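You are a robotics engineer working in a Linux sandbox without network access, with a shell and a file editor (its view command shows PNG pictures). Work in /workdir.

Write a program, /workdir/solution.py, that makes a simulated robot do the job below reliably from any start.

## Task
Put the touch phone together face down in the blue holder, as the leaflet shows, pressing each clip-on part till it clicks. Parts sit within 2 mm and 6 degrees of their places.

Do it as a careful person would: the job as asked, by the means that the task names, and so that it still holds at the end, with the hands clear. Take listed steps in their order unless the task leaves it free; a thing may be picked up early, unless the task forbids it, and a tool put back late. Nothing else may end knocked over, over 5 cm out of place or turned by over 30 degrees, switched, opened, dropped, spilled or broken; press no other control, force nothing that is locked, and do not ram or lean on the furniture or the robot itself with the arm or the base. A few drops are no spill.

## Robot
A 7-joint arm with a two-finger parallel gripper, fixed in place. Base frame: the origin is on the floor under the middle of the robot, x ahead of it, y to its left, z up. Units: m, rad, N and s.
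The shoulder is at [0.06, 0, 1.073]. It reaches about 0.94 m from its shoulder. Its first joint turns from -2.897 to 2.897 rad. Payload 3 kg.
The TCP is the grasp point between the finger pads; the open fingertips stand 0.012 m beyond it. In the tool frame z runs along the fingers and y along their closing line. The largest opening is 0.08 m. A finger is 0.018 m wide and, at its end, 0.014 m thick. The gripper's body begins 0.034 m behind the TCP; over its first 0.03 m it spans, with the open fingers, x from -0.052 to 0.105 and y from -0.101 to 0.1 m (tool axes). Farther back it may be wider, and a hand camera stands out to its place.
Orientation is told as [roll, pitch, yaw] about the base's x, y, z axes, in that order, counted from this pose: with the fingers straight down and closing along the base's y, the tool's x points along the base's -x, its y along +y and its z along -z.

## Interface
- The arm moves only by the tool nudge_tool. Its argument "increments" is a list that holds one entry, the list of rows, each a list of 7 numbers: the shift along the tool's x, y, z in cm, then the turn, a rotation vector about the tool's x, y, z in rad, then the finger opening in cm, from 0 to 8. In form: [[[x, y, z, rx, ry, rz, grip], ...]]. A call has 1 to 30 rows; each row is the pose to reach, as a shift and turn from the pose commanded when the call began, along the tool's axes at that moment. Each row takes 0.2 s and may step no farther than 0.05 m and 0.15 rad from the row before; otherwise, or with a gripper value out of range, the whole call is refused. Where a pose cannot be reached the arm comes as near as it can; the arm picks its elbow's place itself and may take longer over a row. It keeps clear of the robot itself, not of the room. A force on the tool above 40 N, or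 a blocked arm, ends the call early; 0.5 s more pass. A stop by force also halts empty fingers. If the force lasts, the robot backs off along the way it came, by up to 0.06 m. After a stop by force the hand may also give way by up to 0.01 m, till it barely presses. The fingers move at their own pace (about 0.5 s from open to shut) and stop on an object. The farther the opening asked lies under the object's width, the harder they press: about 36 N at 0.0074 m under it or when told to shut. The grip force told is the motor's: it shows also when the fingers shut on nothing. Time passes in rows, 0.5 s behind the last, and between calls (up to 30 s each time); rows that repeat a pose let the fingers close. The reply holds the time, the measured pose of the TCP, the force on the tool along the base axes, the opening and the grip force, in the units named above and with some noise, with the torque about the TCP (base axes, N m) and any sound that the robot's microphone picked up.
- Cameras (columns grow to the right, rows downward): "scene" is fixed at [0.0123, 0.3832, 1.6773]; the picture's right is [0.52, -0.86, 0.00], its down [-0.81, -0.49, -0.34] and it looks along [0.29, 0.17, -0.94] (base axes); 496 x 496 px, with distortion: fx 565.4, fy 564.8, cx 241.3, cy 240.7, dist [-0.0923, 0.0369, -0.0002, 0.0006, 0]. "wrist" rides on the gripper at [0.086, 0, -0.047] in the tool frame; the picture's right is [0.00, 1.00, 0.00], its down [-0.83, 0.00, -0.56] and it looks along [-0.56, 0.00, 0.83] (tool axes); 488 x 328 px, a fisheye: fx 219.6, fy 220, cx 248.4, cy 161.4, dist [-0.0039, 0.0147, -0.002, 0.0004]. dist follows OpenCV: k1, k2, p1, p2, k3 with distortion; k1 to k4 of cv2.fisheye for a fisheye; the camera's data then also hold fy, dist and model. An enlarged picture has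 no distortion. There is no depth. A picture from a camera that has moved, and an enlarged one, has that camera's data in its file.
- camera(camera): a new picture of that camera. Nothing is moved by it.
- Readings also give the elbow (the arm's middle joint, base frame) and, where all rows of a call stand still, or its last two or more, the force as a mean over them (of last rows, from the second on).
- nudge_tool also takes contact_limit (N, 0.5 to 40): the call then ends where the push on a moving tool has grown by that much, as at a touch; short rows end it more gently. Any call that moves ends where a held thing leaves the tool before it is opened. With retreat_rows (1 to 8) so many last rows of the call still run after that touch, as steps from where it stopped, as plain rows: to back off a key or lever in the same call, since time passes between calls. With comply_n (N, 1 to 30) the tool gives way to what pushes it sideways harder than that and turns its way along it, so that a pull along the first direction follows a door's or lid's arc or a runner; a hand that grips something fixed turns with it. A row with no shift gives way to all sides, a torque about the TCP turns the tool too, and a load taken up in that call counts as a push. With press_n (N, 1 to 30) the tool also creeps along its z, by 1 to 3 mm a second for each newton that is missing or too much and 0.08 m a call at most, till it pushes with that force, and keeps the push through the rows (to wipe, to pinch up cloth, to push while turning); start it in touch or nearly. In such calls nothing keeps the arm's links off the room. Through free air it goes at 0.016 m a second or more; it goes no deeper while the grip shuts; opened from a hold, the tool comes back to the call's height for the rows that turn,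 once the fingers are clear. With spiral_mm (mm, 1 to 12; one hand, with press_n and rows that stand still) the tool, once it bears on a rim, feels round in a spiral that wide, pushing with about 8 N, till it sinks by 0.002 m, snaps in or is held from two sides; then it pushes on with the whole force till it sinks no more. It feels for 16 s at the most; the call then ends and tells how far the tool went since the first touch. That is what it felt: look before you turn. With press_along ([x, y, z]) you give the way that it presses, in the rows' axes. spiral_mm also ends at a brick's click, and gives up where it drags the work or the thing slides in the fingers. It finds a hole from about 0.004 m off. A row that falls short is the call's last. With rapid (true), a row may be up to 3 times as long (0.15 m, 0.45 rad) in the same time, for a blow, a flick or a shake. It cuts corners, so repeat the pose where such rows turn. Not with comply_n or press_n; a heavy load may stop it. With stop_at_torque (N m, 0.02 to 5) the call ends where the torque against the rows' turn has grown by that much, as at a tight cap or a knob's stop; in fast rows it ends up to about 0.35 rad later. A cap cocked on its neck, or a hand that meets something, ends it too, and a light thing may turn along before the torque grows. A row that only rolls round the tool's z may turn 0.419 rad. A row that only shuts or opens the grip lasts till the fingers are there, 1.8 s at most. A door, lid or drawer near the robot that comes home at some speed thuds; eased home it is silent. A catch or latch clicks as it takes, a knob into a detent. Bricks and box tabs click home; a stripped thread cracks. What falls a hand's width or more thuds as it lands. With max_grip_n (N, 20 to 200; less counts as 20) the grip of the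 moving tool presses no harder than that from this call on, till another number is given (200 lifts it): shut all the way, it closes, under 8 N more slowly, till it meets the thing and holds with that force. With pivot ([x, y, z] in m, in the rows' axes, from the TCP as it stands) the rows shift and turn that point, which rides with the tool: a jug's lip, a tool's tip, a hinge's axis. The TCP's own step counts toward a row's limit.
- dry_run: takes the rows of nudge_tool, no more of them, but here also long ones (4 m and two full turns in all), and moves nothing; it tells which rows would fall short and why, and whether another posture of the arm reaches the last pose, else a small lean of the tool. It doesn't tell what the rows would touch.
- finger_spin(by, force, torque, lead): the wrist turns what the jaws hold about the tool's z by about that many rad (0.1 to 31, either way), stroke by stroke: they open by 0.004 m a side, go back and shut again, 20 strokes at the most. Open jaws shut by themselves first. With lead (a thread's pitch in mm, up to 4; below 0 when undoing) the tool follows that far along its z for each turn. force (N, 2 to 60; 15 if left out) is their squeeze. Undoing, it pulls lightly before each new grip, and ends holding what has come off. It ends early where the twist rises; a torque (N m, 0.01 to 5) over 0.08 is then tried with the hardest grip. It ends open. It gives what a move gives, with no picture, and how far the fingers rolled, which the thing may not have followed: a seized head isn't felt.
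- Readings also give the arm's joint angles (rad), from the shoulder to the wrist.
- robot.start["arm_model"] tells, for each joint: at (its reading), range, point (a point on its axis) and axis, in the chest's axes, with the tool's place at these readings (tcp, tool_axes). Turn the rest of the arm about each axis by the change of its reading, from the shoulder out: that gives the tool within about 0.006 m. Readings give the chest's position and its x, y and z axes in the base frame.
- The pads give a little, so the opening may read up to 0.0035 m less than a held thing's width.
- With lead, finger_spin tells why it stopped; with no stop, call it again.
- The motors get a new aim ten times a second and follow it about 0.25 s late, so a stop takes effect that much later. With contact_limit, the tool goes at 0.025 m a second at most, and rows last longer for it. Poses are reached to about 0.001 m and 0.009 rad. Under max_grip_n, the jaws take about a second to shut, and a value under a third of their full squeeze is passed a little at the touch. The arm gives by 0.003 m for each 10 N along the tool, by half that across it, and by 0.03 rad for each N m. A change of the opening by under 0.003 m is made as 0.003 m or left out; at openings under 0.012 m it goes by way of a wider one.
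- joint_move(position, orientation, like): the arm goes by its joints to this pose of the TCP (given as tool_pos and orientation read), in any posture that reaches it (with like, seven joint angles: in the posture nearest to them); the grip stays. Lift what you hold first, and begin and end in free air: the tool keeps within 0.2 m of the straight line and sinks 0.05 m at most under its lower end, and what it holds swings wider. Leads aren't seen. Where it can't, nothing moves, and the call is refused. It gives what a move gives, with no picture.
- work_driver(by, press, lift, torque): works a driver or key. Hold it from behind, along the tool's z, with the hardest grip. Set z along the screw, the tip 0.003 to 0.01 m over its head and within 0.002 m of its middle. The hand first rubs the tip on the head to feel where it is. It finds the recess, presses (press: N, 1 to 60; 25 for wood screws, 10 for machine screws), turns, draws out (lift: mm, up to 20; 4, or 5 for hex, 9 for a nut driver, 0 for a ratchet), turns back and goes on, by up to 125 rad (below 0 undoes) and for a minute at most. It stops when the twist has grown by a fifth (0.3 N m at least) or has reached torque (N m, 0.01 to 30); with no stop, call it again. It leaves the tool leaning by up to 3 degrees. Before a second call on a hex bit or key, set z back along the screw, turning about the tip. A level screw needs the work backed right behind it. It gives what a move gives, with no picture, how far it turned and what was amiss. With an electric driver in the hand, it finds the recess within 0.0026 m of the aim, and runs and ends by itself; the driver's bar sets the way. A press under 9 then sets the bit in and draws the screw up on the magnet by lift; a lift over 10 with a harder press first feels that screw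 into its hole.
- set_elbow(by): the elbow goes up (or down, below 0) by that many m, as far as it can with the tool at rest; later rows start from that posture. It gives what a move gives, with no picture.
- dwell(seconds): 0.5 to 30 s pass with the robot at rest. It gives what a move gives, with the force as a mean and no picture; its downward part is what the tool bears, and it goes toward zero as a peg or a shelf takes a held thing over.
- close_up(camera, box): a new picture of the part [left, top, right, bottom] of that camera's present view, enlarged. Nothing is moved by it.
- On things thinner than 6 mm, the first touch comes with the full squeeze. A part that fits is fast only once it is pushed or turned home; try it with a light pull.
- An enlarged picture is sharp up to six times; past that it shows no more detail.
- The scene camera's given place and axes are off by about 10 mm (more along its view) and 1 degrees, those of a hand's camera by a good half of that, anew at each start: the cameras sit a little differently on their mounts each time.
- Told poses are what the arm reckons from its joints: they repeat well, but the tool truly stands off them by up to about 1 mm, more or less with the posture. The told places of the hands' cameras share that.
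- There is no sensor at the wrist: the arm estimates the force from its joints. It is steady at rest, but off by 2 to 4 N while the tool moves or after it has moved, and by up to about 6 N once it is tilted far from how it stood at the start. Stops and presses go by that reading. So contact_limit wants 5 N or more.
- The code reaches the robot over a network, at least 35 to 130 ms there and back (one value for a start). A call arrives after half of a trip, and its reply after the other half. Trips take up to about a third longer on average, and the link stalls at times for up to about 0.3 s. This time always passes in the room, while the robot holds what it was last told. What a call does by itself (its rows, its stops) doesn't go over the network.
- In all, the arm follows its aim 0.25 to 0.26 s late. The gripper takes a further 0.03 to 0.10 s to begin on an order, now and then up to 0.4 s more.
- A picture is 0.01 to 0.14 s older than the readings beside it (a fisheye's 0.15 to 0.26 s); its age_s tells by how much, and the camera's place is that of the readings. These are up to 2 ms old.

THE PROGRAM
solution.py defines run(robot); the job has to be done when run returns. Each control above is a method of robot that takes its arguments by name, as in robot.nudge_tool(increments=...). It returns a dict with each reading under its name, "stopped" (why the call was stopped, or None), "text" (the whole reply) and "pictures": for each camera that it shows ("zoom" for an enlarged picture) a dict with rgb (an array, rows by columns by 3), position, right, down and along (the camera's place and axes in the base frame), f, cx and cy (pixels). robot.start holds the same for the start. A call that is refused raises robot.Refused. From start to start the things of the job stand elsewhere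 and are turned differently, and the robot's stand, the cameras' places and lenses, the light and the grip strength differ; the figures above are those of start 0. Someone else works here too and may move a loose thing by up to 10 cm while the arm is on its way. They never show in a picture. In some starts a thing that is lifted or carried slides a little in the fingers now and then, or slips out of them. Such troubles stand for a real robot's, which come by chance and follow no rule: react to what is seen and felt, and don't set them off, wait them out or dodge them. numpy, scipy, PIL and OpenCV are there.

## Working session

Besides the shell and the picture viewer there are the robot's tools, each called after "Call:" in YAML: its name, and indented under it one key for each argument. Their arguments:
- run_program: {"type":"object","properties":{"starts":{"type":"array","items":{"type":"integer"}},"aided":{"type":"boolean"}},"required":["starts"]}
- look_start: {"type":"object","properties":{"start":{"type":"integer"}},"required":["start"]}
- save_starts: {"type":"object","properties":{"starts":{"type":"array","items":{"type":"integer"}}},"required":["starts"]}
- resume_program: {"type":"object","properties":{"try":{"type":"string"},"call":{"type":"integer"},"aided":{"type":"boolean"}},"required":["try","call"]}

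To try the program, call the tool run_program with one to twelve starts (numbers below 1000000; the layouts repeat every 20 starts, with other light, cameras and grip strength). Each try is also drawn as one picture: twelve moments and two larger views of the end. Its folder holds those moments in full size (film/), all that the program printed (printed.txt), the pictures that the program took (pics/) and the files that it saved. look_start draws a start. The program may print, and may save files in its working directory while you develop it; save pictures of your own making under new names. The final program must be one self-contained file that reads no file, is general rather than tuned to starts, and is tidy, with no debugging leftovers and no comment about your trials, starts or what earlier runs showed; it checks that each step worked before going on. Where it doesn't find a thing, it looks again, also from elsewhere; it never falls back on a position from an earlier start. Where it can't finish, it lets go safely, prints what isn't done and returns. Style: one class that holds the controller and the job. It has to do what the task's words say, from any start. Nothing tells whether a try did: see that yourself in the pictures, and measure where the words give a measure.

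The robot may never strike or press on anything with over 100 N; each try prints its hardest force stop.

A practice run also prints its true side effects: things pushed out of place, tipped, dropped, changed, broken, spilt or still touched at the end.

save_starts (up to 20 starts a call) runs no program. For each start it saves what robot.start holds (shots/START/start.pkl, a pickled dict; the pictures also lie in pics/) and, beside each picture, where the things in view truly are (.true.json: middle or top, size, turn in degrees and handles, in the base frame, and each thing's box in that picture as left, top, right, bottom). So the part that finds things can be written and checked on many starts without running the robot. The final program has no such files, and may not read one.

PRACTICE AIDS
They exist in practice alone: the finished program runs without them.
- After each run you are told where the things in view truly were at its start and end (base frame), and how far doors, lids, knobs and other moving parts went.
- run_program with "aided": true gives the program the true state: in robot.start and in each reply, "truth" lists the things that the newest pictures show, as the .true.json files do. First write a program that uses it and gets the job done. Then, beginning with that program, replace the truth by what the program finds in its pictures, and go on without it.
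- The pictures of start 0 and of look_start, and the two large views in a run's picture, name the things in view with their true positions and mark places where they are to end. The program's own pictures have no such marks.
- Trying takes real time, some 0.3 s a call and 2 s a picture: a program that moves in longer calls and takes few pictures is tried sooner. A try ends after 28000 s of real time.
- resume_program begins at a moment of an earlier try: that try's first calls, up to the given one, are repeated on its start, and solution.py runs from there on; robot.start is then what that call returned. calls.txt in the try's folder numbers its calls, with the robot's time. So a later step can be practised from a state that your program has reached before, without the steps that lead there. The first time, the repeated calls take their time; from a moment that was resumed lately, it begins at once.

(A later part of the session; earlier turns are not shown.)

Call:
save_starts:
  starts: [41,42,43,44,45,46,48,49,50,51,52,53,54,55,56,57,58,59,60,61]

```text
shots/41: start.pkl, pics/000_scene.true.json, pics/000_wrist.true.json
shots/42: start.pkl, pics/000_scene.true.json, pics/000_wrist.true.json
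shots/43: start.pkl, pics/000_scene.true.json, pics/000_wrist.true.json
shots/44: start.pkl, pics/000_scene.true.json, pics/000_wrist.true.json
shots/45: start.pkl, pics/000_scene.true.json, pics/000_wrist.true.json
shots/46: start.pkl, pics/000_scene.true.json, pics/000_wrist.true.json
shots/48: start.pkl, pics/000_scene.true.json, pics/000_wrist.true.json
shots/49: start.pkl, pics/000_scene.true.json, pics/000_wrist.true.json
shots/50: start.pkl, pics/000_scene.true.json, pics/000_wrist.true.json
shots/51: start.pkl, pics/000_scene.true.json, pics/000_wrist.true.json
shots/52: start.pkl, pics/000_scene.true.json, pics/000_wrist.true.json
shots/53: start.pkl, pics/000_scene.true.json, pics/000_wrist.true.json
shots/54: start.pkl, pics/000_scene.true.json, pics/000_wrist.true.json
shots/55: start.pkl, pics/000_scene.true.json, pics/000_wrist.true.json
shots/56: start.pkl, pics/000_scene.true.json, pics/000_wrist.true.json
shots/57: start.pkl, pics/000_scene.true.json, pics/000_wrist.true.json
shots/58: start.pkl, pics/000_scene.true.json, pics/000_wrist.true.json
shots/59: start.pkl, pics/000_scene.true.json, pics/000_wrist.true.json
shots/60: start.pkl, pics/000_scene.true.json, pics/000_wrist.true.json
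shots/61: start.pkl, pics/000_scene.true.json, pics/000_wrist.true.json
```

```bash
cd /workdir && ls && cat build.sh && wc -l src/*.py && cat src/c_job.py
```

```text
__pycache__
ba0.py
build.sh
c7.npy
camlib.py
d16.npy
devlib.py
job.py
kin.py
lg.py
meas.py
mont.py
pics
runs
shots
solution.py
src
st.py
start0
t10.py
t11.py
t12.py
t13.py
t14.py
t15.py
t16.py
t17.py
t18.py
t19.py
t2.py
t20.py
t21.py
t3.py
t4.py
t5.py
t6.py
t7.py
t8.py
t9.py
t_fit.py
t_hold0.py
viz.py
#!/bin/bash
cd /workdir; cat src/a_models.py <(echo) src/b_vision.py src/c_job.py src/${1:-z_dev}.py > solution.py; python3 -m py_compile solution.py
  190 src/a_models.py
  296 src/b_vision.py
  687 src/c_job.py
   81 src/x_feel.py
   33 src/x_probe.py
   15 src/x_servo.py
   98 src/z_dev.py
 1400 total


@dataclass
class Part:
    """How a part is held and where it goes; lengths in mm."""
    name: str
    base: str        # the thing that carries its seat
    seat: tuple      # in the base's frame
    turn: float      # of the hand against the part: 0 closes the jaws across the phone
    width: float     # between the jaws
    hold: float      # height of the fingertips over the part's underside
    floor: float     # the lowest the fingertips may go, in the base's frame
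    top: float       # height of its top
    clips: bool = False
    period: float = 2 * np.pi   # the turn after which it looks the same

    @property
    def drawing(self):
        return DRAWINGS[self.name]


ALONG = -np.pi / 2
PARTS = [
    Part("touch panel", "holder", (0, 0, 0), 0, 58, -0.5, 0.9, 4.5),
    Part("display module", "touch panel", (0, 0, 1.4), 0, 49.6, -1.4, 5.3, 3.0),
    Part("home button", "touch panel", (-45.9, 0, 1.4), ALONG, 8, -1.2, 7.6, 3.0, period=np.pi),
    Part("earpiece", "touch panel", (45.9, 0, 1.4), ALONG, 6, -1.2, 7.6, 3.0, period=np.pi),
    Part("main board", "touch panel", (0, 0, 4.5), 0, 49.6, -3.0, 5.3, 1.2),
    Part("camera", "main board", (44, 8, 1.2), 0, 9, 0.5, 3.9, 7.1, True, np.pi / 2),
    Part("shield can", "main board", (-2, 0, 1.2), 0, 18, -2.0, 2.1, 2.3, True, np.pi),
    Part("inner frame", "touch panel", (0, 0, 4.5), 0, 58, 0.3, 5.0, 4.5, True),
    Part("coin motor", "inner frame", (43.9, -13, 4.5), ALONG, 10, -1.0, 7.8, 3.3, period=0.01),
    Part("ringer", "inner frame", (-45.9, 0, 4.5), ALONG, 10, -0.5, 6.8, 3.8, period=np.pi),
    Part("memory card", "inner frame", (24, 15, 6.1), 0, 11, -3.1, 8.0, 1.1, True),
    Part("sim card", "inner frame", (24, -11, 6.1), 0, 25, -3.2, 8.0, 0.85, True),
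    Part("battery", "inner frame", (-12, 0, 4.5), 0, 37.6, 0.0, 6.8, 4.7, True),
    Part("back cover", "inner frame", (0, 0, 5.5), 0, 58, 0.3, 6.0, 5.3, True),
]

TOOL = pose(z=0.012) @ np.diag([1.0, -1, -1, 1])   # the TCP's frame in the hand's
SHOULDER = np.array([0.06, 0.0, 1.073])
STRETCH = 0.7194       # from the shoulder to the wrist, with the elbow straight
WRIST = 0.219, 0.088   # the wrist's height over the fingertips, and its offset toward the shoulder
REACH = 0.785          # level distance from the shoulder at which the hand works with ease
HOLDER_HEIGHT = 0.758  # a first guess; it is then felt
CRUISE = 0.026         # height of the fingertips over the holder while the hand travels
BEHIND = 0.012         # the leaflet leaves the hand this much room behind the holder's middle
PROUD = 1.3 * MM       # a clip-on part stands this much too high until it has clicked

# How far a pose may differ from the expected one: x, y, z, roll, pitch, yaw.
LYING = np.array([2 * MM, 2 * MM, 1 * MM, 0.002, 0.002, 0.05])
SEATED = np.array([0.5 * MM, 0.5 * MM, 0.1 * MM, 0.001, 0.001, 0.01])
LOOSE = np.array([1 * MM, 1 * MM, 1 * MM, 0.05, 0.05, 0.05])
HELD = np.array([0.6 * MM, 0.4 * MM, 0.15 * MM, 0.005, 0.01, 0.01])


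def outward(frame):
    """The level direction from the shoulder to a pose, and the distance."""
    way = (frame[:3, 3] - SHOULDER) * (1, 1, 0)
    return way / np.linalg.norm(way), np.linalg.norm(way)


def bearing(frame):
    way, _ = outward(frame)
    return np.arctan2(way[1], way[0])


def heading(frame):
    """The hand's yaw in a pose, counted from the middle of the last joint's range."""
    return wrap(yaw_of(frame) - bearing(frame) - 1.25 * np.pi)


def reachable(target, spare=3 * MM):
    """A hand pose, leaned outward about the fingertips as far as the arm needs to get there."""
    way, _ = outward(target)
    leaned = target.copy()
    for angle in np.arange(0, 0.35, 0.003):
        lean = Rotation.from_rotvec(angle * np.cross(way, UP)).as_matrix()
        leaned[:3, :3] = lean @ target[:3, :3]
        wrist = apply(leaned, WRIST[0] * UP) - WRIST[1] * lean @ way
        if np.linalg.norm(wrist - SHOULDER) < STRETCH - spare:
            break
    return leaned


def sag(frame, opening):
    """How far the lowest corner of the leaning fingertips lies under their middle."""
    return np.abs(frame[2, :2]) @ (0.007, opening / 2 + 0.008)


def upright(frame):
    return pose(*frame[:3, 3], yaw_of(frame))


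def apart(a, b):
    """The level distance between two poses."""
    return np.linalg.norm(a[:2, 3] - b[:2, 3])


class Trouble(Exception):
    """A step that could not be done."""


class PhoneAssembler:
    """Controls the arm and does the job.

    The hand's frame lies between the fingertips, with z up and x toward the hand camera.
    """

    def __init__(self, robot):
        self.robot = robot
        self.clicked = False
        self.read(robot.start)
        self.aim, self.unsure, self.opening = self.hand, False, 0.08
        self.fisheye = robot.start["pictures"]["wrist"]
        self.mount = np.linalg.inv(self.hand) @ View(self.fisheye).told
        self.correction = np.eye(4)
        self.level = HOLDER_HEIGHT
        self.overview = []      # the survey's pictures, each with the spot it shows
        self.placed = {}        # poses of the holder and of the parts in it
        self.stands = {}        # poses of the emptied stands, by their parts
        self.pulled = {}        # how far trays were drawn forward, by the stands that served
        self.held = None        # pose of the part in the fingers, in the hand's frame
        self.first_look = None  # its picture from before it was lifted

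    def note(self, *words):
        pass

    # Moving

    def listen(self, reply):
        self.clicked |= any(line.startswith("heard") and ("snap" in line or "click" in line)
                            for line in reply["text"].splitlines())
        return reply

    def read(self, reply):
        self.reply = self.listen(reply)
        tool = np.eye(4)
        tool[:3, :3] = Rotation.from_euler("xyz", reply["orientation"]).as_matrix() * (-1, 1, -1)
        tool[:3, 3] = reply["tool_pos"]
        self.hand = tool @ np.linalg.inv(TOOL)

    def nudge(self, steps, **options):
        rows = [[*map(float, step[:3] * 100), *map(float, step[3:]), self.opening * 100]
                for step in steps]
        self.read(self.robot.nudge_tool(increments=[rows], **options))

    def move(self, *targets, pace=0.03, trust=0.35, **options):
        """Goes straight through poses, `pace` a row, and tells whether it got there unstopped.

        Rows count from the commanded pose, which is not told: `aim` keeps track of it, and is
        drawn toward the measured pose by the share `trust`.
        """
        path = [self.aim @ TOOL]
        for target in targets:
            start, step = path[-1], between(path[-1], target @ TOOL)
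            count = int(max(np.linalg.norm(step[:3]) / pace, np.linalg.norm(step[3:]) / 0.12)) + 1
            path += [start @ twist(step * min(k / count, 1)) for k in range(1, count + 2)]
        for first in range(0, len(path) - 1, 24):
            rows = path[first + 1:first + 25]
            self.nudge([between(path[first], row) for row in rows + rows[-1:]], **options)
            if self.reply["stopped"]:
                self.aim, self.unsure = self.hand, True
                return False
        error = between(targets[-1], self.hand)
        if self.unsure or (trust and np.linalg.norm(error[:3]) > 2.5 * MM):
            trust, self.unsure = 1, False
        self.aim = targets[-1] @ twist(error * trust)
        return True

    def rise(self, height, pace=0.01):
        return self.move(pose(z=height) @ self.aim, pace=pace)

    def swing(self, target):
        """Swings the arm by its joints, high over the table, till it faces a pose at ease."""
        if self.hand[2, 3] < self.level + 0.18:
            back = -outward(self.hand)[0] * max(0.0, outward(self.hand)[1] - 0.55)
            self.move(pose(z=0.05) @ self.aim,
                      pose(*back[:2], self.level + 0.22 - self.aim[2, 3]) @ self.aim)
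        ready = pose(*SHOULDER + 0.46 * outward(target)[0] - 0.05 * UP, yaw_of(target))
        tool = ready @ TOOL
        angles = Rotation.from_matrix(tool[:3, :3] * (-1, 1, -1)).as_euler("xyz")
        like = np.array([bearing(ready), -0.25, 0, 2.45, 0, 0.95, -heading(ready) - np.pi / 4])
        try:
            self.read(self.robot.joint_move(position=tool[:3, 3].tolist(),
                                            orientation=angles.tolist(), like=like.tolist()))
        except self.robot.Refused:
            return
        self.aim, self.unsure = self.hand, True

    def travel(self, target):
        """Goes to a pose by way of the cruising height, gently if it carries a part."""
        height = self.level + CRUISE
        for _ in range(2):
            first, last = (pose(z=max(0.0, height - end[2, 3])) @ end for end in (self.aim, target))
            path = [first] if first[2, 3] > self.aim[2, 3] + 3 * MM else []
            turn = heading(target) - heading(first)
            if abs(turn) > 2.8:
                path.append(reachable(upright(first) @ pose(yaw=turn / 2)))
            if target[2, 3] < height:
                path.append(last)
            if not self.move(*path, target, pace=0.03 if self.held is None else 0.016):
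                raise Trouble(f"the arm was stopped on its way: {self.reply['stopped']}")
            error = between(target, self.hand)
            if np.linalg.norm(error[:3]) < 0.02 and np.linalg.norm(error[3:]) < 0.2:
                return
            self.note("SHORT", error * 1000)
            self.swing(target)
        raise Trouble("a place is out of the arm's reach")

    def settle(self, target, within):
        """Comes down onto a pose, and anew while the joints stick too far off it along x, y or z.

        Tells whether the way was free.
        """
        for attempt in range(6):
            path = [target @ pose(z=4 * MM)] if attempt else []
            if not self.move(*path, target, pace=2.5 * MM, contact_limit=7):
                return False
            error = between(target, self.hand)
            self.note("settle", error * 1000)
            if np.all(np.abs(error[:3]) < np.multiply(within, MM * (1 + 0.15 * attempt))):
                break
        return True

    def set_opening(self, opening, **options):
        self.opening = float(np.clip(opening, 0, 0.08))
        self.nudge([np.zeros(6)] * 6, **options)

    def feel(self, depth):
        """Lowers the hand slowly by up to `depth`; tells whether it touched something."""
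        return not self.move(pose(z=-depth) @ self.aim, pace=0.7 * MM, trust=0, contact_limit=6)

    # Looking

    def close_up(self, spot, radius):
        """An enlarged picture of the surroundings of a point, from where the hand is."""
        wide = View(self.fisheye)
        wide.frame = self.hand @ self.mount @ self.correction
        size = np.array(wide.rgb.shape[1::-1])
        middle = np.clip(wide.project(spot), 30, size - 30)
        distance = np.linalg.norm(spot - wide.frame[:3, 3])
        half = max(30, wide.lens["f"] * np.arctan(radius / distance))
        corners = np.r_[np.maximum(middle - half, 0), np.minimum(middle + half, size)]
        reply = self.listen(self.robot.close_up(camera="wrist", box=[int(c) for c in corners]))
        return View(reply["pictures"]["zoom"], self.correction)

    def look(self, spot, radius, yaw, ahead, height):
        """Photographs a point with the fingertips `ahead` of it and `height` over it.

        A picture is older than the pose told with it, so it counts only if the arm stood still.
        """
        target = pose(*spot, yaw) @ pose(-ahead, 0, height)
        target[2, 3] = max(target[2, 3], self.level + CRUISE)
        way, distance = outward(target)
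        target[:3, 3] -= way * max(0.0, distance - REACH - 0.01)
        self.opening = 0.08
        self.travel(target)
        for _ in range(3):
            time.sleep(0.3)
            view = self.close_up(spot, radius)
            drift = between(self.hand @ self.mount, view.told)
            self.note("drift", drift * 1000)
            if np.linalg.norm(drift[:3] + 0.1 * np.cross(drift[3:], UP)) < 0.55 * MM:
                self.mount = self.mount @ twist(0.07 * drift)
                break
            self.read(self.robot.dwell(seconds=0.5))
        return view

    def look_over(self, drawing, place, turn, margin=5 * MM, slanting=True):
        """Steep and slanting views of a thing, with the hand turned as it is to work there."""
        yaw, middle = yaw_of(place) + turn, apply(place, drawing.height * UP)
        if drawing.radius > 0.045:
            ends = [apply(place, (x, 0, drawing.height)) for x in (-0.028, 0.028)]
            views = [self.look(end, 0.042 + margin, yaw, 0.06, 0.05) for end in ends]
        else:
            views = [self.look(middle, drawing.radius + margin, yaw, 0.065, 0.04)]
        if slanting:
            views.append(self.look(middle, 0.8 * drawing.radius + margin, yaw, 0.0, 0.03))
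        return views

    def wide_views(self):
        """Pictures of the table from both cameras, with the arm in one place after another."""
        yield View(self.robot.start["pictures"]["scene"])
        for angle in (1.0, 0.3, 1.7, -0.4, -1.1):
            self.swing(pose(*SHOULDER, angle) @ pose(0.5, yaw=np.pi))
            for camera in ("scene", "wrist"):
                yield View(self.robot.camera(camera=camera)["pictures"][camera])

    def find_holder(self):
        """Finds the holder in a wide view and confirms it from above."""
        outline = HOLDER.without(HOLDER.mark > 0)
        for wide in self.wide_views():
            eye, sight = wide.frame[:3, 3], wide.frame[:3, 2]
            middle = pose(*eye + sight * (self.level - eye[2]) / sight[2])
            for score, guess in scan(outline, [wide], middle, (0.55, 0.55),
                                     np.radians(np.arange(0, 180, 4)), 3 * MM, count=4):
                colours, seen = wide.sample(apply(guess, outline.points * 0.7)[None])
                blue = np.mean(likeness(tone(colours), "blue") * seen)
                way, distance = outward(guess)
                if score < 0.45 or blue < 0.4 or not 0.3 < distance < 0.87:
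                    continue
                if guess[:3, 1] @ way < 0:
                    guess = guess @ pose(yaw=np.pi)
                self.swing(guess @ pose(yaw=ALONG))
                view = self.look(guess[:3, 3], 0.11, yaw_of(guess) + ALONG, 0.02, 0.15)
< truncated lines 361-441 >
...out its seat, else None."""
        seat = self.seat_of(part)
        views = self.look_over(part.drawing, seat, part.turn)
        for spread in (LOOSE, None):
            place = self.match(part.drawing, views, seat, 4 * MM, np.arange(0, 4.1, 0.7), spread)
            if place is not None:
                return self.right_way_round(part, place)
        return None

    def guesses(self, part, last_seen):
        """Places to look for a part at, likeliest first, and whether it would lie astray there."""
        if last_seen is not None:
            for stand in self.stands.values():
                if apart(stand, last_seen) < 0.01:
                    yield stand, False
            spot = pose(*last_seen[:2, 3], self.level - 2 * MM, yaw_of(self.placed["holder"]))
            radius = part.drawing.radius + 0.04
            for turn in (ALONG, 0):
                view = self.look(spot[:3, 3], radius, yaw_of(spot) + turn, 0.08, radius + 0.01)
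                for guess in self.candidates(part.drawing, [(spot, view)], (0.04, 0.04), True)[:2]:
                    yield guess, True
        elif self.overview:
            for guess in self.candidates(part.drawing, self.overview)[:2]:
                yield guess, False
        for astray in (False, True):
            self.survey()
            for guess in self.candidates(part.drawing, self.overview, astray=astray):
                yield guess, astray

    def locate(self, part, last_seen):
        """The exact pose of a part, brought within reach."""
        if last_seen is not None and apart(last_seen, self.seat_of(part)) < 0.015:
            place = self.inspect(part)
            if place is not None:
                return place
        for guess, astray in self.guesses(part, last_seen):
            place = self.measure(part, guess, astray)
            shift = None if place is None or astray else self.bring_near(place)
            if shift is not None:
                place = self.measure(part, shift @ place, astray)
            if place is not None:
                if not astray:
                    self.stands.setdefault(part.name, upright(place))
                return place
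        raise Trouble(f"the {part.name} was not found")

    # Trays

    def bring_near(self, place):
        """Draws a part's tray forward if the part is out of reach or too near the leaflet."""
        holder = self.placed["holder"]
        forward = -holder[:3, 1]
        x, y = between(holder, place)[:2]
        distance = max(0.0, y - BEHIND)
        while outward(pose(*forward * distance) @ place)[1] > REACH and distance < 0.13:
            distance += 2 * MM
        name = "touch panel" if x < 0 else "inner frame"
        if distance < 3 * MM or name not in self.stands or abs(x) < 0.1:
            return None
        self.note("pull", distance)
        self.slide_tray(name, forward * (distance + 3 * MM))
        return pose(*forward * (distance + 3 * MM))

    def find_stand(self, name):
        """The exact pose of a large part's empty stand."""
        expected = self.stands[name]
        for attempt in range(3):
            guess = expected
            if attempt:
                self.survey()
                guess = min(self.candidates(STAND, self.overview), default=expected,
                            key=lambda place: apart(expected, place))
            views = self.look_over(STAND, guess, 0, 10 * MM)
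            place = self.match(STAND, views, guess, 8 * MM, np.arange(-1, 5.1, 1), LYING)
            if place is not None:
                return pose(*place[:2, 3], expected[2, 3], yaw_of(place))
        raise Trouble(f"the stand of the {name} was not found")

    def slide_tray(self, name, way):
        """Grips an empty stand and moves its tray along the table."""
        stand = self.find_stand(name)
        self.opening = 0.06
        self.travel(reachable(pose(z=8 * MM) @ stand))
        self.feel(13 * MM)
        self.set_opening(0, max_grip_n=20)
        width = self.reply["grip_width"]
        self.note("stand", width)
        moved = 0.032 < width < 0.039 and self.move(pose(*way) @ self.aim, pace=0.008, trust=0)
        self.set_opening(width + 0.012)
        self.rise(0.02)
        self.overview = []
        if not moved:
            raise Trouble(f"the tray of the {name} could not be moved")
        for other, place in self.stands.items():
            if abs(between(stand, place)[0]) < 0.04:
                self.stands[other] = pose(*way) @ place
        self.stands[name] = pose(*way) @ stand
        self.pulled[name] = self.pulled.get(name, 0) + way

    # Parts

    def seat_of(self, part):
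        return self.placed[part.base] @ pose(*np.multiply(part.seat, MM))

    def floor_of(self, part):
        return apply(self.placed[part.base], part.floor * MM * UP)[2]

    def gripping(self, part):
        return abs(self.reply["grip_width"] / MM - part.width + 1) < 2.5

    def look_at_held(self, part):
        """A picture of the part in the fingers, with the camera's pose in the hand's frame."""
        if not self.gripping(part):
            raise Trouble(f"the {part.name} is not in the fingers")
        view = self.close_up(apply(self.hand @ self.held, part.drawing.height * UP),
                             0.85 * part.drawing.radius + 7 * MM)
        view.frame = self.mount @ self.correction
        return view

    def check_hold(self, part):
        """Makes sure that a part still lies in the fingers as it was gripped."""
        time.sleep(0.2)
        view = self.look_at_held(part)
        slide = slide_between(part.drawing, self.held, self.first_look, view)
        self.note("hold", part.name, slide * 1000, view)
        if abs(slide) > 0.7 * MM:
            raise Trouble(f"the {part.name} has slid in the fingers")

    def pick(self, part, place):
        """Grips a part, with the hand set square to it, measures it in the fingers and lifts it."""
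        grip = reachable(place @ pose(z=part.hold * MM, yaw=part.turn))
        if np.all(np.abs(between(self.placed["holder"], place)[:2]) < (0.056, 0.029)):
            grip[2, 3] = max(grip[2, 3], self.floor_of(part))
        self.opening = min(0.08, (part.width + 10) * MM)
        self.travel(grip @ pose(z=0.012 - min(part.hold, 0) * MM))
        if not self.settle(grip, (0.8, 0.4, 0.4)):
            self.note("touched", between(place, self.hand) * 1000)
            if between(place, self.hand)[2] > max(0.6 * part.top, 0.8) * MM:
                raise Trouble(f"the fingers found no room beside the {part.name}")
        self.set_opening(0, max_grip_n=20)
        x, _, z = between(self.hand, place)[:3]
        self.held = pose(x, 0, z, -part.turn)
        self.note("gripped", part.name, self.reply["grip_width"], self.reply["grip_force"], self.reply["ft_force"], self.held[:3, 3] * 1000)
        self.first_look = self.look_at_held(part)
        x, y, _ = apply(self.held, part.drawing.points).T
        covered = (np.abs(y) > (part.width / 2 - 0.9) * MM) & (np.abs(x) < 0.025)
        spread = HELD[[1, 0, 2, 4, 3, 5]] if part.turn else HELD
        result = fit(part.drawing.without(covered), [self.first_look], self.held, spread)
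        self.note("held", part.name, self.reply["grip_width"], between(self.held, result.place) * 1000, result)
        if result.quality > 0.45:
            self.held = result.place
        if not (self.rise(7 * MM, pace=2 * MM) and self.rise(0.02)):
            raise Trouble(f"the {part.name} was not lifted")

    def put(self, part):
        """Carries a part over its seat and lowers it as far as the fingers have room."""
        down = self.seat_of(part) @ pose(z=PROUD * part.clips) @ np.linalg.inv(self.held)
        lowest = max(down[2, 3], self.floor_of(part)) + sag(reachable(down), part.width * MM)
        start = max(down[2, 3] + (8 if part.base == "holder" else 4.5) * MM, lowest + 2 * MM)
        down = reachable(down)
        self.travel(pose(z=start + 8 * MM - down[2, 3]) @ down)
        self.check_hold(part)
        if not self.settle(pose(z=start - down[2, 3]) @ down, (0.28, 0.28, 1)):
            raise Trouble(f"the {part.name} did not get down to its seat")
        touched = self.feel(self.hand[2, 3] - lowest)
        self.note("lowered", part.name, touched, between(down, self.hand) * 1000, (self.hand[2, 3] - lowest) * 1000, self.reply["ft_force"])
        if not self.clicked:
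            self.check_hold(part)

    def set_down(self, part):
        """Lays the part in the fingers on its stand, or on a larger one if it is very small."""
        own = part.drawing.radius > 0.007 and part.name in self.stands
        stand = self.stands.get(part.name if own else "touch panel")
        if stand is not None:
            down = reachable(upright(stand @ np.linalg.inv(self.held)))
            self.travel(pose(z=0.014) @ down)
            self.settle(pose(z=6 * MM) @ down, (0.5, 0.5, 1))
            self.feel(self.hand[2, 3] - down[2, 3] - 0.3 * MM)

    def let_go(self):
        if self.opening == 0:
            self.set_opening(self.reply["grip_width"] + 6 * MM)
        self.held = None
        self.rise(9 * MM, pace=3 * MM)

    def carry(self, part, place):
        """Takes a part to its seat, or back to a stand if it slides; tells where it was left."""
        lifted = False
        try:
            self.pick(part, place)
            lifted = True
            self.put(part)
        except Trouble as trouble:
            self.note("TROUBLE", trouble, between(self.placed["holder"], self.hand) * 1000)
            if lifted:
                self.read(self.robot.dwell(seconds=0.5))
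                if self.gripping(part) and not self.clicked:
                    with contextlib.suppress(Trouble):
                        self.set_down(part)
        left = self.hand if lifted else place
        self.let_go()
        return left

    def is_seated(self, part, place):
        seat = self.seat_of(part)
        points = part.drawing.points
        offsets = apply(np.linalg.inv(seat) @ place, points) - points
        if apart(seat, place) < 0.02: self.note("seated", part.name, between(seat, place) * 1000, offsets[:, 2].max() * 1000)
        return (apart(seat, place) < 1.4 * MM and np.abs(offsets[:, :2]).max() < 2 * MM
                and abs(between(seat, place)[5]) < 0.075
                and offsets[:, 2].max() < 1.3 * MM + PROUD * part.clips)

    def is_near_seat(self, part, place):
        seat = self.seat_of(part)
        return (apart(seat, place) < 4 * MM + 0.25 * part.drawing.radius
                and abs(between(seat, place)[5]) < 0.5)

    def coax(self, part, place, attempt):
        """Slides a part into its seat under a light touch of the shut fingertips."""
        seat, face = self.seat_of(part), place @ pose(z=part.top * MM)
        slope = np.linalg.norm(place[2, :2]) * min(0.7 * part.drawing.radius, 8 * MM)
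        touch = reachable(upright(pose(z=slope) @ face), 5 * MM)
        touch[2, 3] += sag(touch, 0)
        down = pose(z=-((1.5 if part.clips else 2.5) + 0.6 * attempt) * MM) @ touch
        way = (seat - face)[:2, 3] * (1 + 0.5 * MM / max(apart(seat, face), 0.5 * MM))
        end = pose(*way) @ down @ pose(yaw=wrap(yaw_of(seat) - yaw_of(place)))
        self.opening = 0.0
        self.travel(pose(z=8 * MM) @ touch)
        if self.settle(pose(z=2.5 * MM) @ touch, (0.7, 0.7, 0.5)):
            self.move(down, end, pace=0.6 * MM, trust=0, contact_limit=15)
        self.note("COAXED", part.name, between(end, self.hand) * 1000, self.reply["ft_force"])
        self.rise(0.012, pace=3 * MM)

    def press(self, part):
        """Presses a part with the shut fingertips, harder step by step, till it clicks."""
        face = self.seat_of(part) @ pose(z=part.top * MM)
        over = pose(z=0.024) @ reachable(pose(z=-0.02) @ face, 5 * MM)
        self.opening = 0.0
        self.travel(pose(z=4 * MM) @ over)
        self.settle(over, (1, 1, 1))
        rest = np.array(self.reply["ft_force"])
        step = np.array([0, 0, -6.5 * MM])
        for force in (12, 18, 23, 27, 30, 33, 34, 34):
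            self.unsure = False
            stopped = not self.move(pose(*step) @ self.aim, pace=1.5 * MM, trust=0)
            felt = np.array(self.reply["ft_force"]) - rest
            self.note("press", part.name, (self.hand[2, 3] - face[2, 3]) * 1000, felt, self.clicked)
            if self.clicked or stopped or self.hand[2, 3] < face[2, 3] - 3 * MM:
                break
            step = np.r_[felt[:2] * 0.12, max(felt[2] - force, -10) * 0.4] * MM
        self.unsure = True
        self.move(pose(z=face[2, 3] + 0.015 - self.aim[2, 3]) @ self.aim, pace=4 * MM)

    def refresh_base(self, part):
        """Measures the thing that carries a part's seat, as pressing may have shifted it."""
        drawing, place = DRAWINGS[part.base], self.placed[part.base]
        result = fit(drawing, self.look_over(drawing, place, part.turn, slanting=False), place, SEATED)
        self.note("base", part.base, between(place, result.place) * 1000, result)
        self.placed[part.base] = pose(*result.place[:2, 3], place[2, 3], yaw_of(result.place))

    def fit_part(self, part):
        """Brings a part home, looking after each step at where it lies."""
        self.refresh_base(part)
        seat, last_seen, nudges, self.clicked = self.seat_of(part), None, 0, False
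        for _ in range(12):
            place = self.locate(part, last_seen)
            if self.is_seated(part, place) or (self.clicked and self.is_near_seat(part, place)):
                if part.clips:
                    self.press(part)
                if self.clicked or not part.clips:
                    x, y, _, _, _, turn = between(seat, place)
                    self.placed[part.name] = seat @ pose(x, y, 0, turn)
                    return
            if self.is_near_seat(part, place) and nudges < 4:
                self.coax(part, place, nudges)
                last_seen, nudges = seat, nudges + 1
            else:
                last_seen, nudges = self.carry(part, place), 0
        raise Trouble(f"the {part.name} could not be brought home")

    def assemble(self):
        self.calibrate_camera(self.find_holder())
        for part in PARTS:
            self.fit_part(part)

    def tidy_up(self):
        """Puts the trays back where they stood and takes the hand clear."""
        self.let_go()
        for name, way in list(self.pulled.items()):
            self.slide_tray(name, -way)
        if "holder" in self.placed:
            self.travel(self.placed["holder"] @ pose(0, -0.1, 0.15))

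    def do_job(self):
        for step in (self.assemble, self.tidy_up):
            try:
                step()
            except (Trouble, self.robot.Refused) as trouble:
                print(f"Stopped: {trouble}.")
        missing = [part.name for part in PARTS if part.name not in self.placed]
        print(f"Not fitted: {', '.join(missing)}." if missing else "The phone is put together.")
```

```bash
cd /workdir && sed -n 272,362p src/c_job.py
```

```text
        yaw, middle = yaw_of(place) + turn, apply(place, drawing.height * UP)
        if drawing.radius > 0.045:
            ends = [apply(place, (x, 0, drawing.height)) for x in (-0.028, 0.028)]
            views = [self.look(end, 0.042 + margin, yaw, 0.06, 0.05) for end in ends]
        else:
            views = [self.look(middle, drawing.radius + margin, yaw, 0.065, 0.04)]
        if slanting:
            views.append(self.look(middle, 0.8 * drawing.radius + margin, yaw, 0.0, 0.03))
        return views

    def wide_views(self):
        """Pictures of the table from both cameras, with the arm in one place after another."""
        yield View(self.robot.start["pictures"]["scene"])
        for angle in (1.0, 0.3, 1.7, -0.4, -1.1):
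            self.swing(pose(*SHOULDER, angle) @ pose(0.5, yaw=np.pi))
            for camera in ("scene", "wrist"):
                yield View(self.robot.camera(camera=camera)["pictures"][camera])

    def find_holder(self):
        """Finds the holder in a wide view and confirms it from above."""
        outline = HOLDER.without(HOLDER.mark > 0)
        for wide in self.wide_views():
            eye, sight = wide.frame[:3, 3], wide.frame[:3, 2]
            middle = pose(*eye + sight * (self.level - eye[2]) / sight[2])
            for score, guess in scan(outline, [wide], middle, (0.55, 0.55),
                                     np.radians(np.arange(0, 180, 4)), 3 * MM, count=4):
                colours, seen = wide.sample(apply(guess, outline.points * 0.7)[None])
                blue = np.mean(likeness(tone(colours), "blue") * seen)
                way, distance = outward(guess)
                if score < 0.45 or blue < 0.4 or not 0.3 < distance < 0.87:
                    continue
                if guess[:3, 1] @ way < 0:
                    guess = guess @ pose(yaw=np.pi)
                self.swing(guess @ pose(yaw=ALONG))
                view = self.look(guess[:3, 3], 0.11, yaw_of(guess) + ALONG, 0.02, 0.15)
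                guesses = [guess @ pose(z=z * MM, yaw=yaw) for z in (-5, 0, 5) for yaw in (0, np.pi)]
                score, place = best_match(HOLDER, [view], guesses, (0.05, 0.05),
                                          turns_within(HOLDER, 0.14, MM), MM)
                self.note("holder", score, place[:3, 3] * 1000, np.degrees(yaw_of(place)), outward(place)[1] * 1000)
                if score > 0.42:
                    return place
        raise Trouble("the holder was not found")

    def calibrate_camera(self, holder):
        """Feels the holder's height, then fits the camera's mounting to views of the holder."""
        self.opening = 0.0
        self.travel(pose(z=0.04) @ reachable(holder @ pose(y=-0.012, z=-0.02), 5 * MM))
        if not self.feel(0.04):
            raise Trouble("the holder's top was not felt")
        self.level = holder[2, 3] = self.hand[2, 3] - sag(self.hand, 0)
        self.note("level", self.level, self.reply["ft_force"])
        views = [self.look(apply(holder, (x, 0, 0)), 0.075, yaw_of(holder) + turn, ahead, height)
                 for turn in (0.3, ALONG)
                 for x, ahead, height in ((0.0, 0.07, 0.11), (0.03, 0.06, 0.05), (-0.03, 0.06, 0.05),
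                                          (0.02, -0.01, 0.04), (0.0, -0.02, 0.09))]
        self.correction, result = calibrate(HOLDER, views, holder)
        self.note("calibrated", between(np.eye(4), self.correction) * 1000, result)
        if result.quality < 0.55:
            raise Trouble("the hand camera could not be calibrated")
        self.placed["holder"] = upright(result.place)

    def survey(self):
        """Photographs the work area from above."""
        rows = (-0.01, (0.2, 0.01, -0.18)), (-0.14, (-0.18, 0.01, 0.2))
        spots = [self.placed["holder"] @ pose(x, y, -2 * MM) for y, xs in rows for x in xs]
        self.overview = [(spot, self.look(spot[:3, 3], 0.115, yaw_of(spot) + ALONG, 0.03, 0.15))
                         for spot in spots]

    def candidates(self, drawing, pictures, half=(0.115, 0.1), astray=False):
        """The likeliest places of a thing in pictures from above, best first."""
        holder = self.placed["holder"]
        cell = (1.5 if drawing.large else 0.8) * MM
        turns = turns_within(drawing, np.pi if astray else 0.2, cell)
        peaks = [peak for spot, view in pictures for z in ((-12, 0, 12) if astray else (0,))
                 for peak in scan(drawing, [view], spot @ pose(z=z * MM), half, turns, cell, 2)]
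        chosen = []
        for score, place in sorted(peaks, key=lambda peak: -peak[0]):
            new = all(apart(place, other) > 0.012 for _, other in chosen)
            if score > 0.4 and new and between(holder, place)[1] < 0.08:
                chosen.append((score, place))
        self.note("candidates", " ".join("%.2f%s" % (s, between(holder, p)[[0, 1, 2, 5]] * 1000) for s, p in chosen[:3]))
        return [place for _, place in chosen[:3]]

    def match(self, drawing, views, guess, half, heights, spread=None):
        """Searches views for a thing round a guess, and measures it; None if it is not there."""
        cell = (0.6 if drawing.large else 0.3) * MM
        score, near = best_match(drawing, views, [guess @ pose(z=z * MM) for z in heights],
                                 (half, half), turns_within(drawing, 0.15, cell), cell)
        if spread is None:
            result = fit_aslant(drawing, views, near)
            score, _ = scan(drawing, views, result.place, (cell, cell), [0], cell)[0]
```

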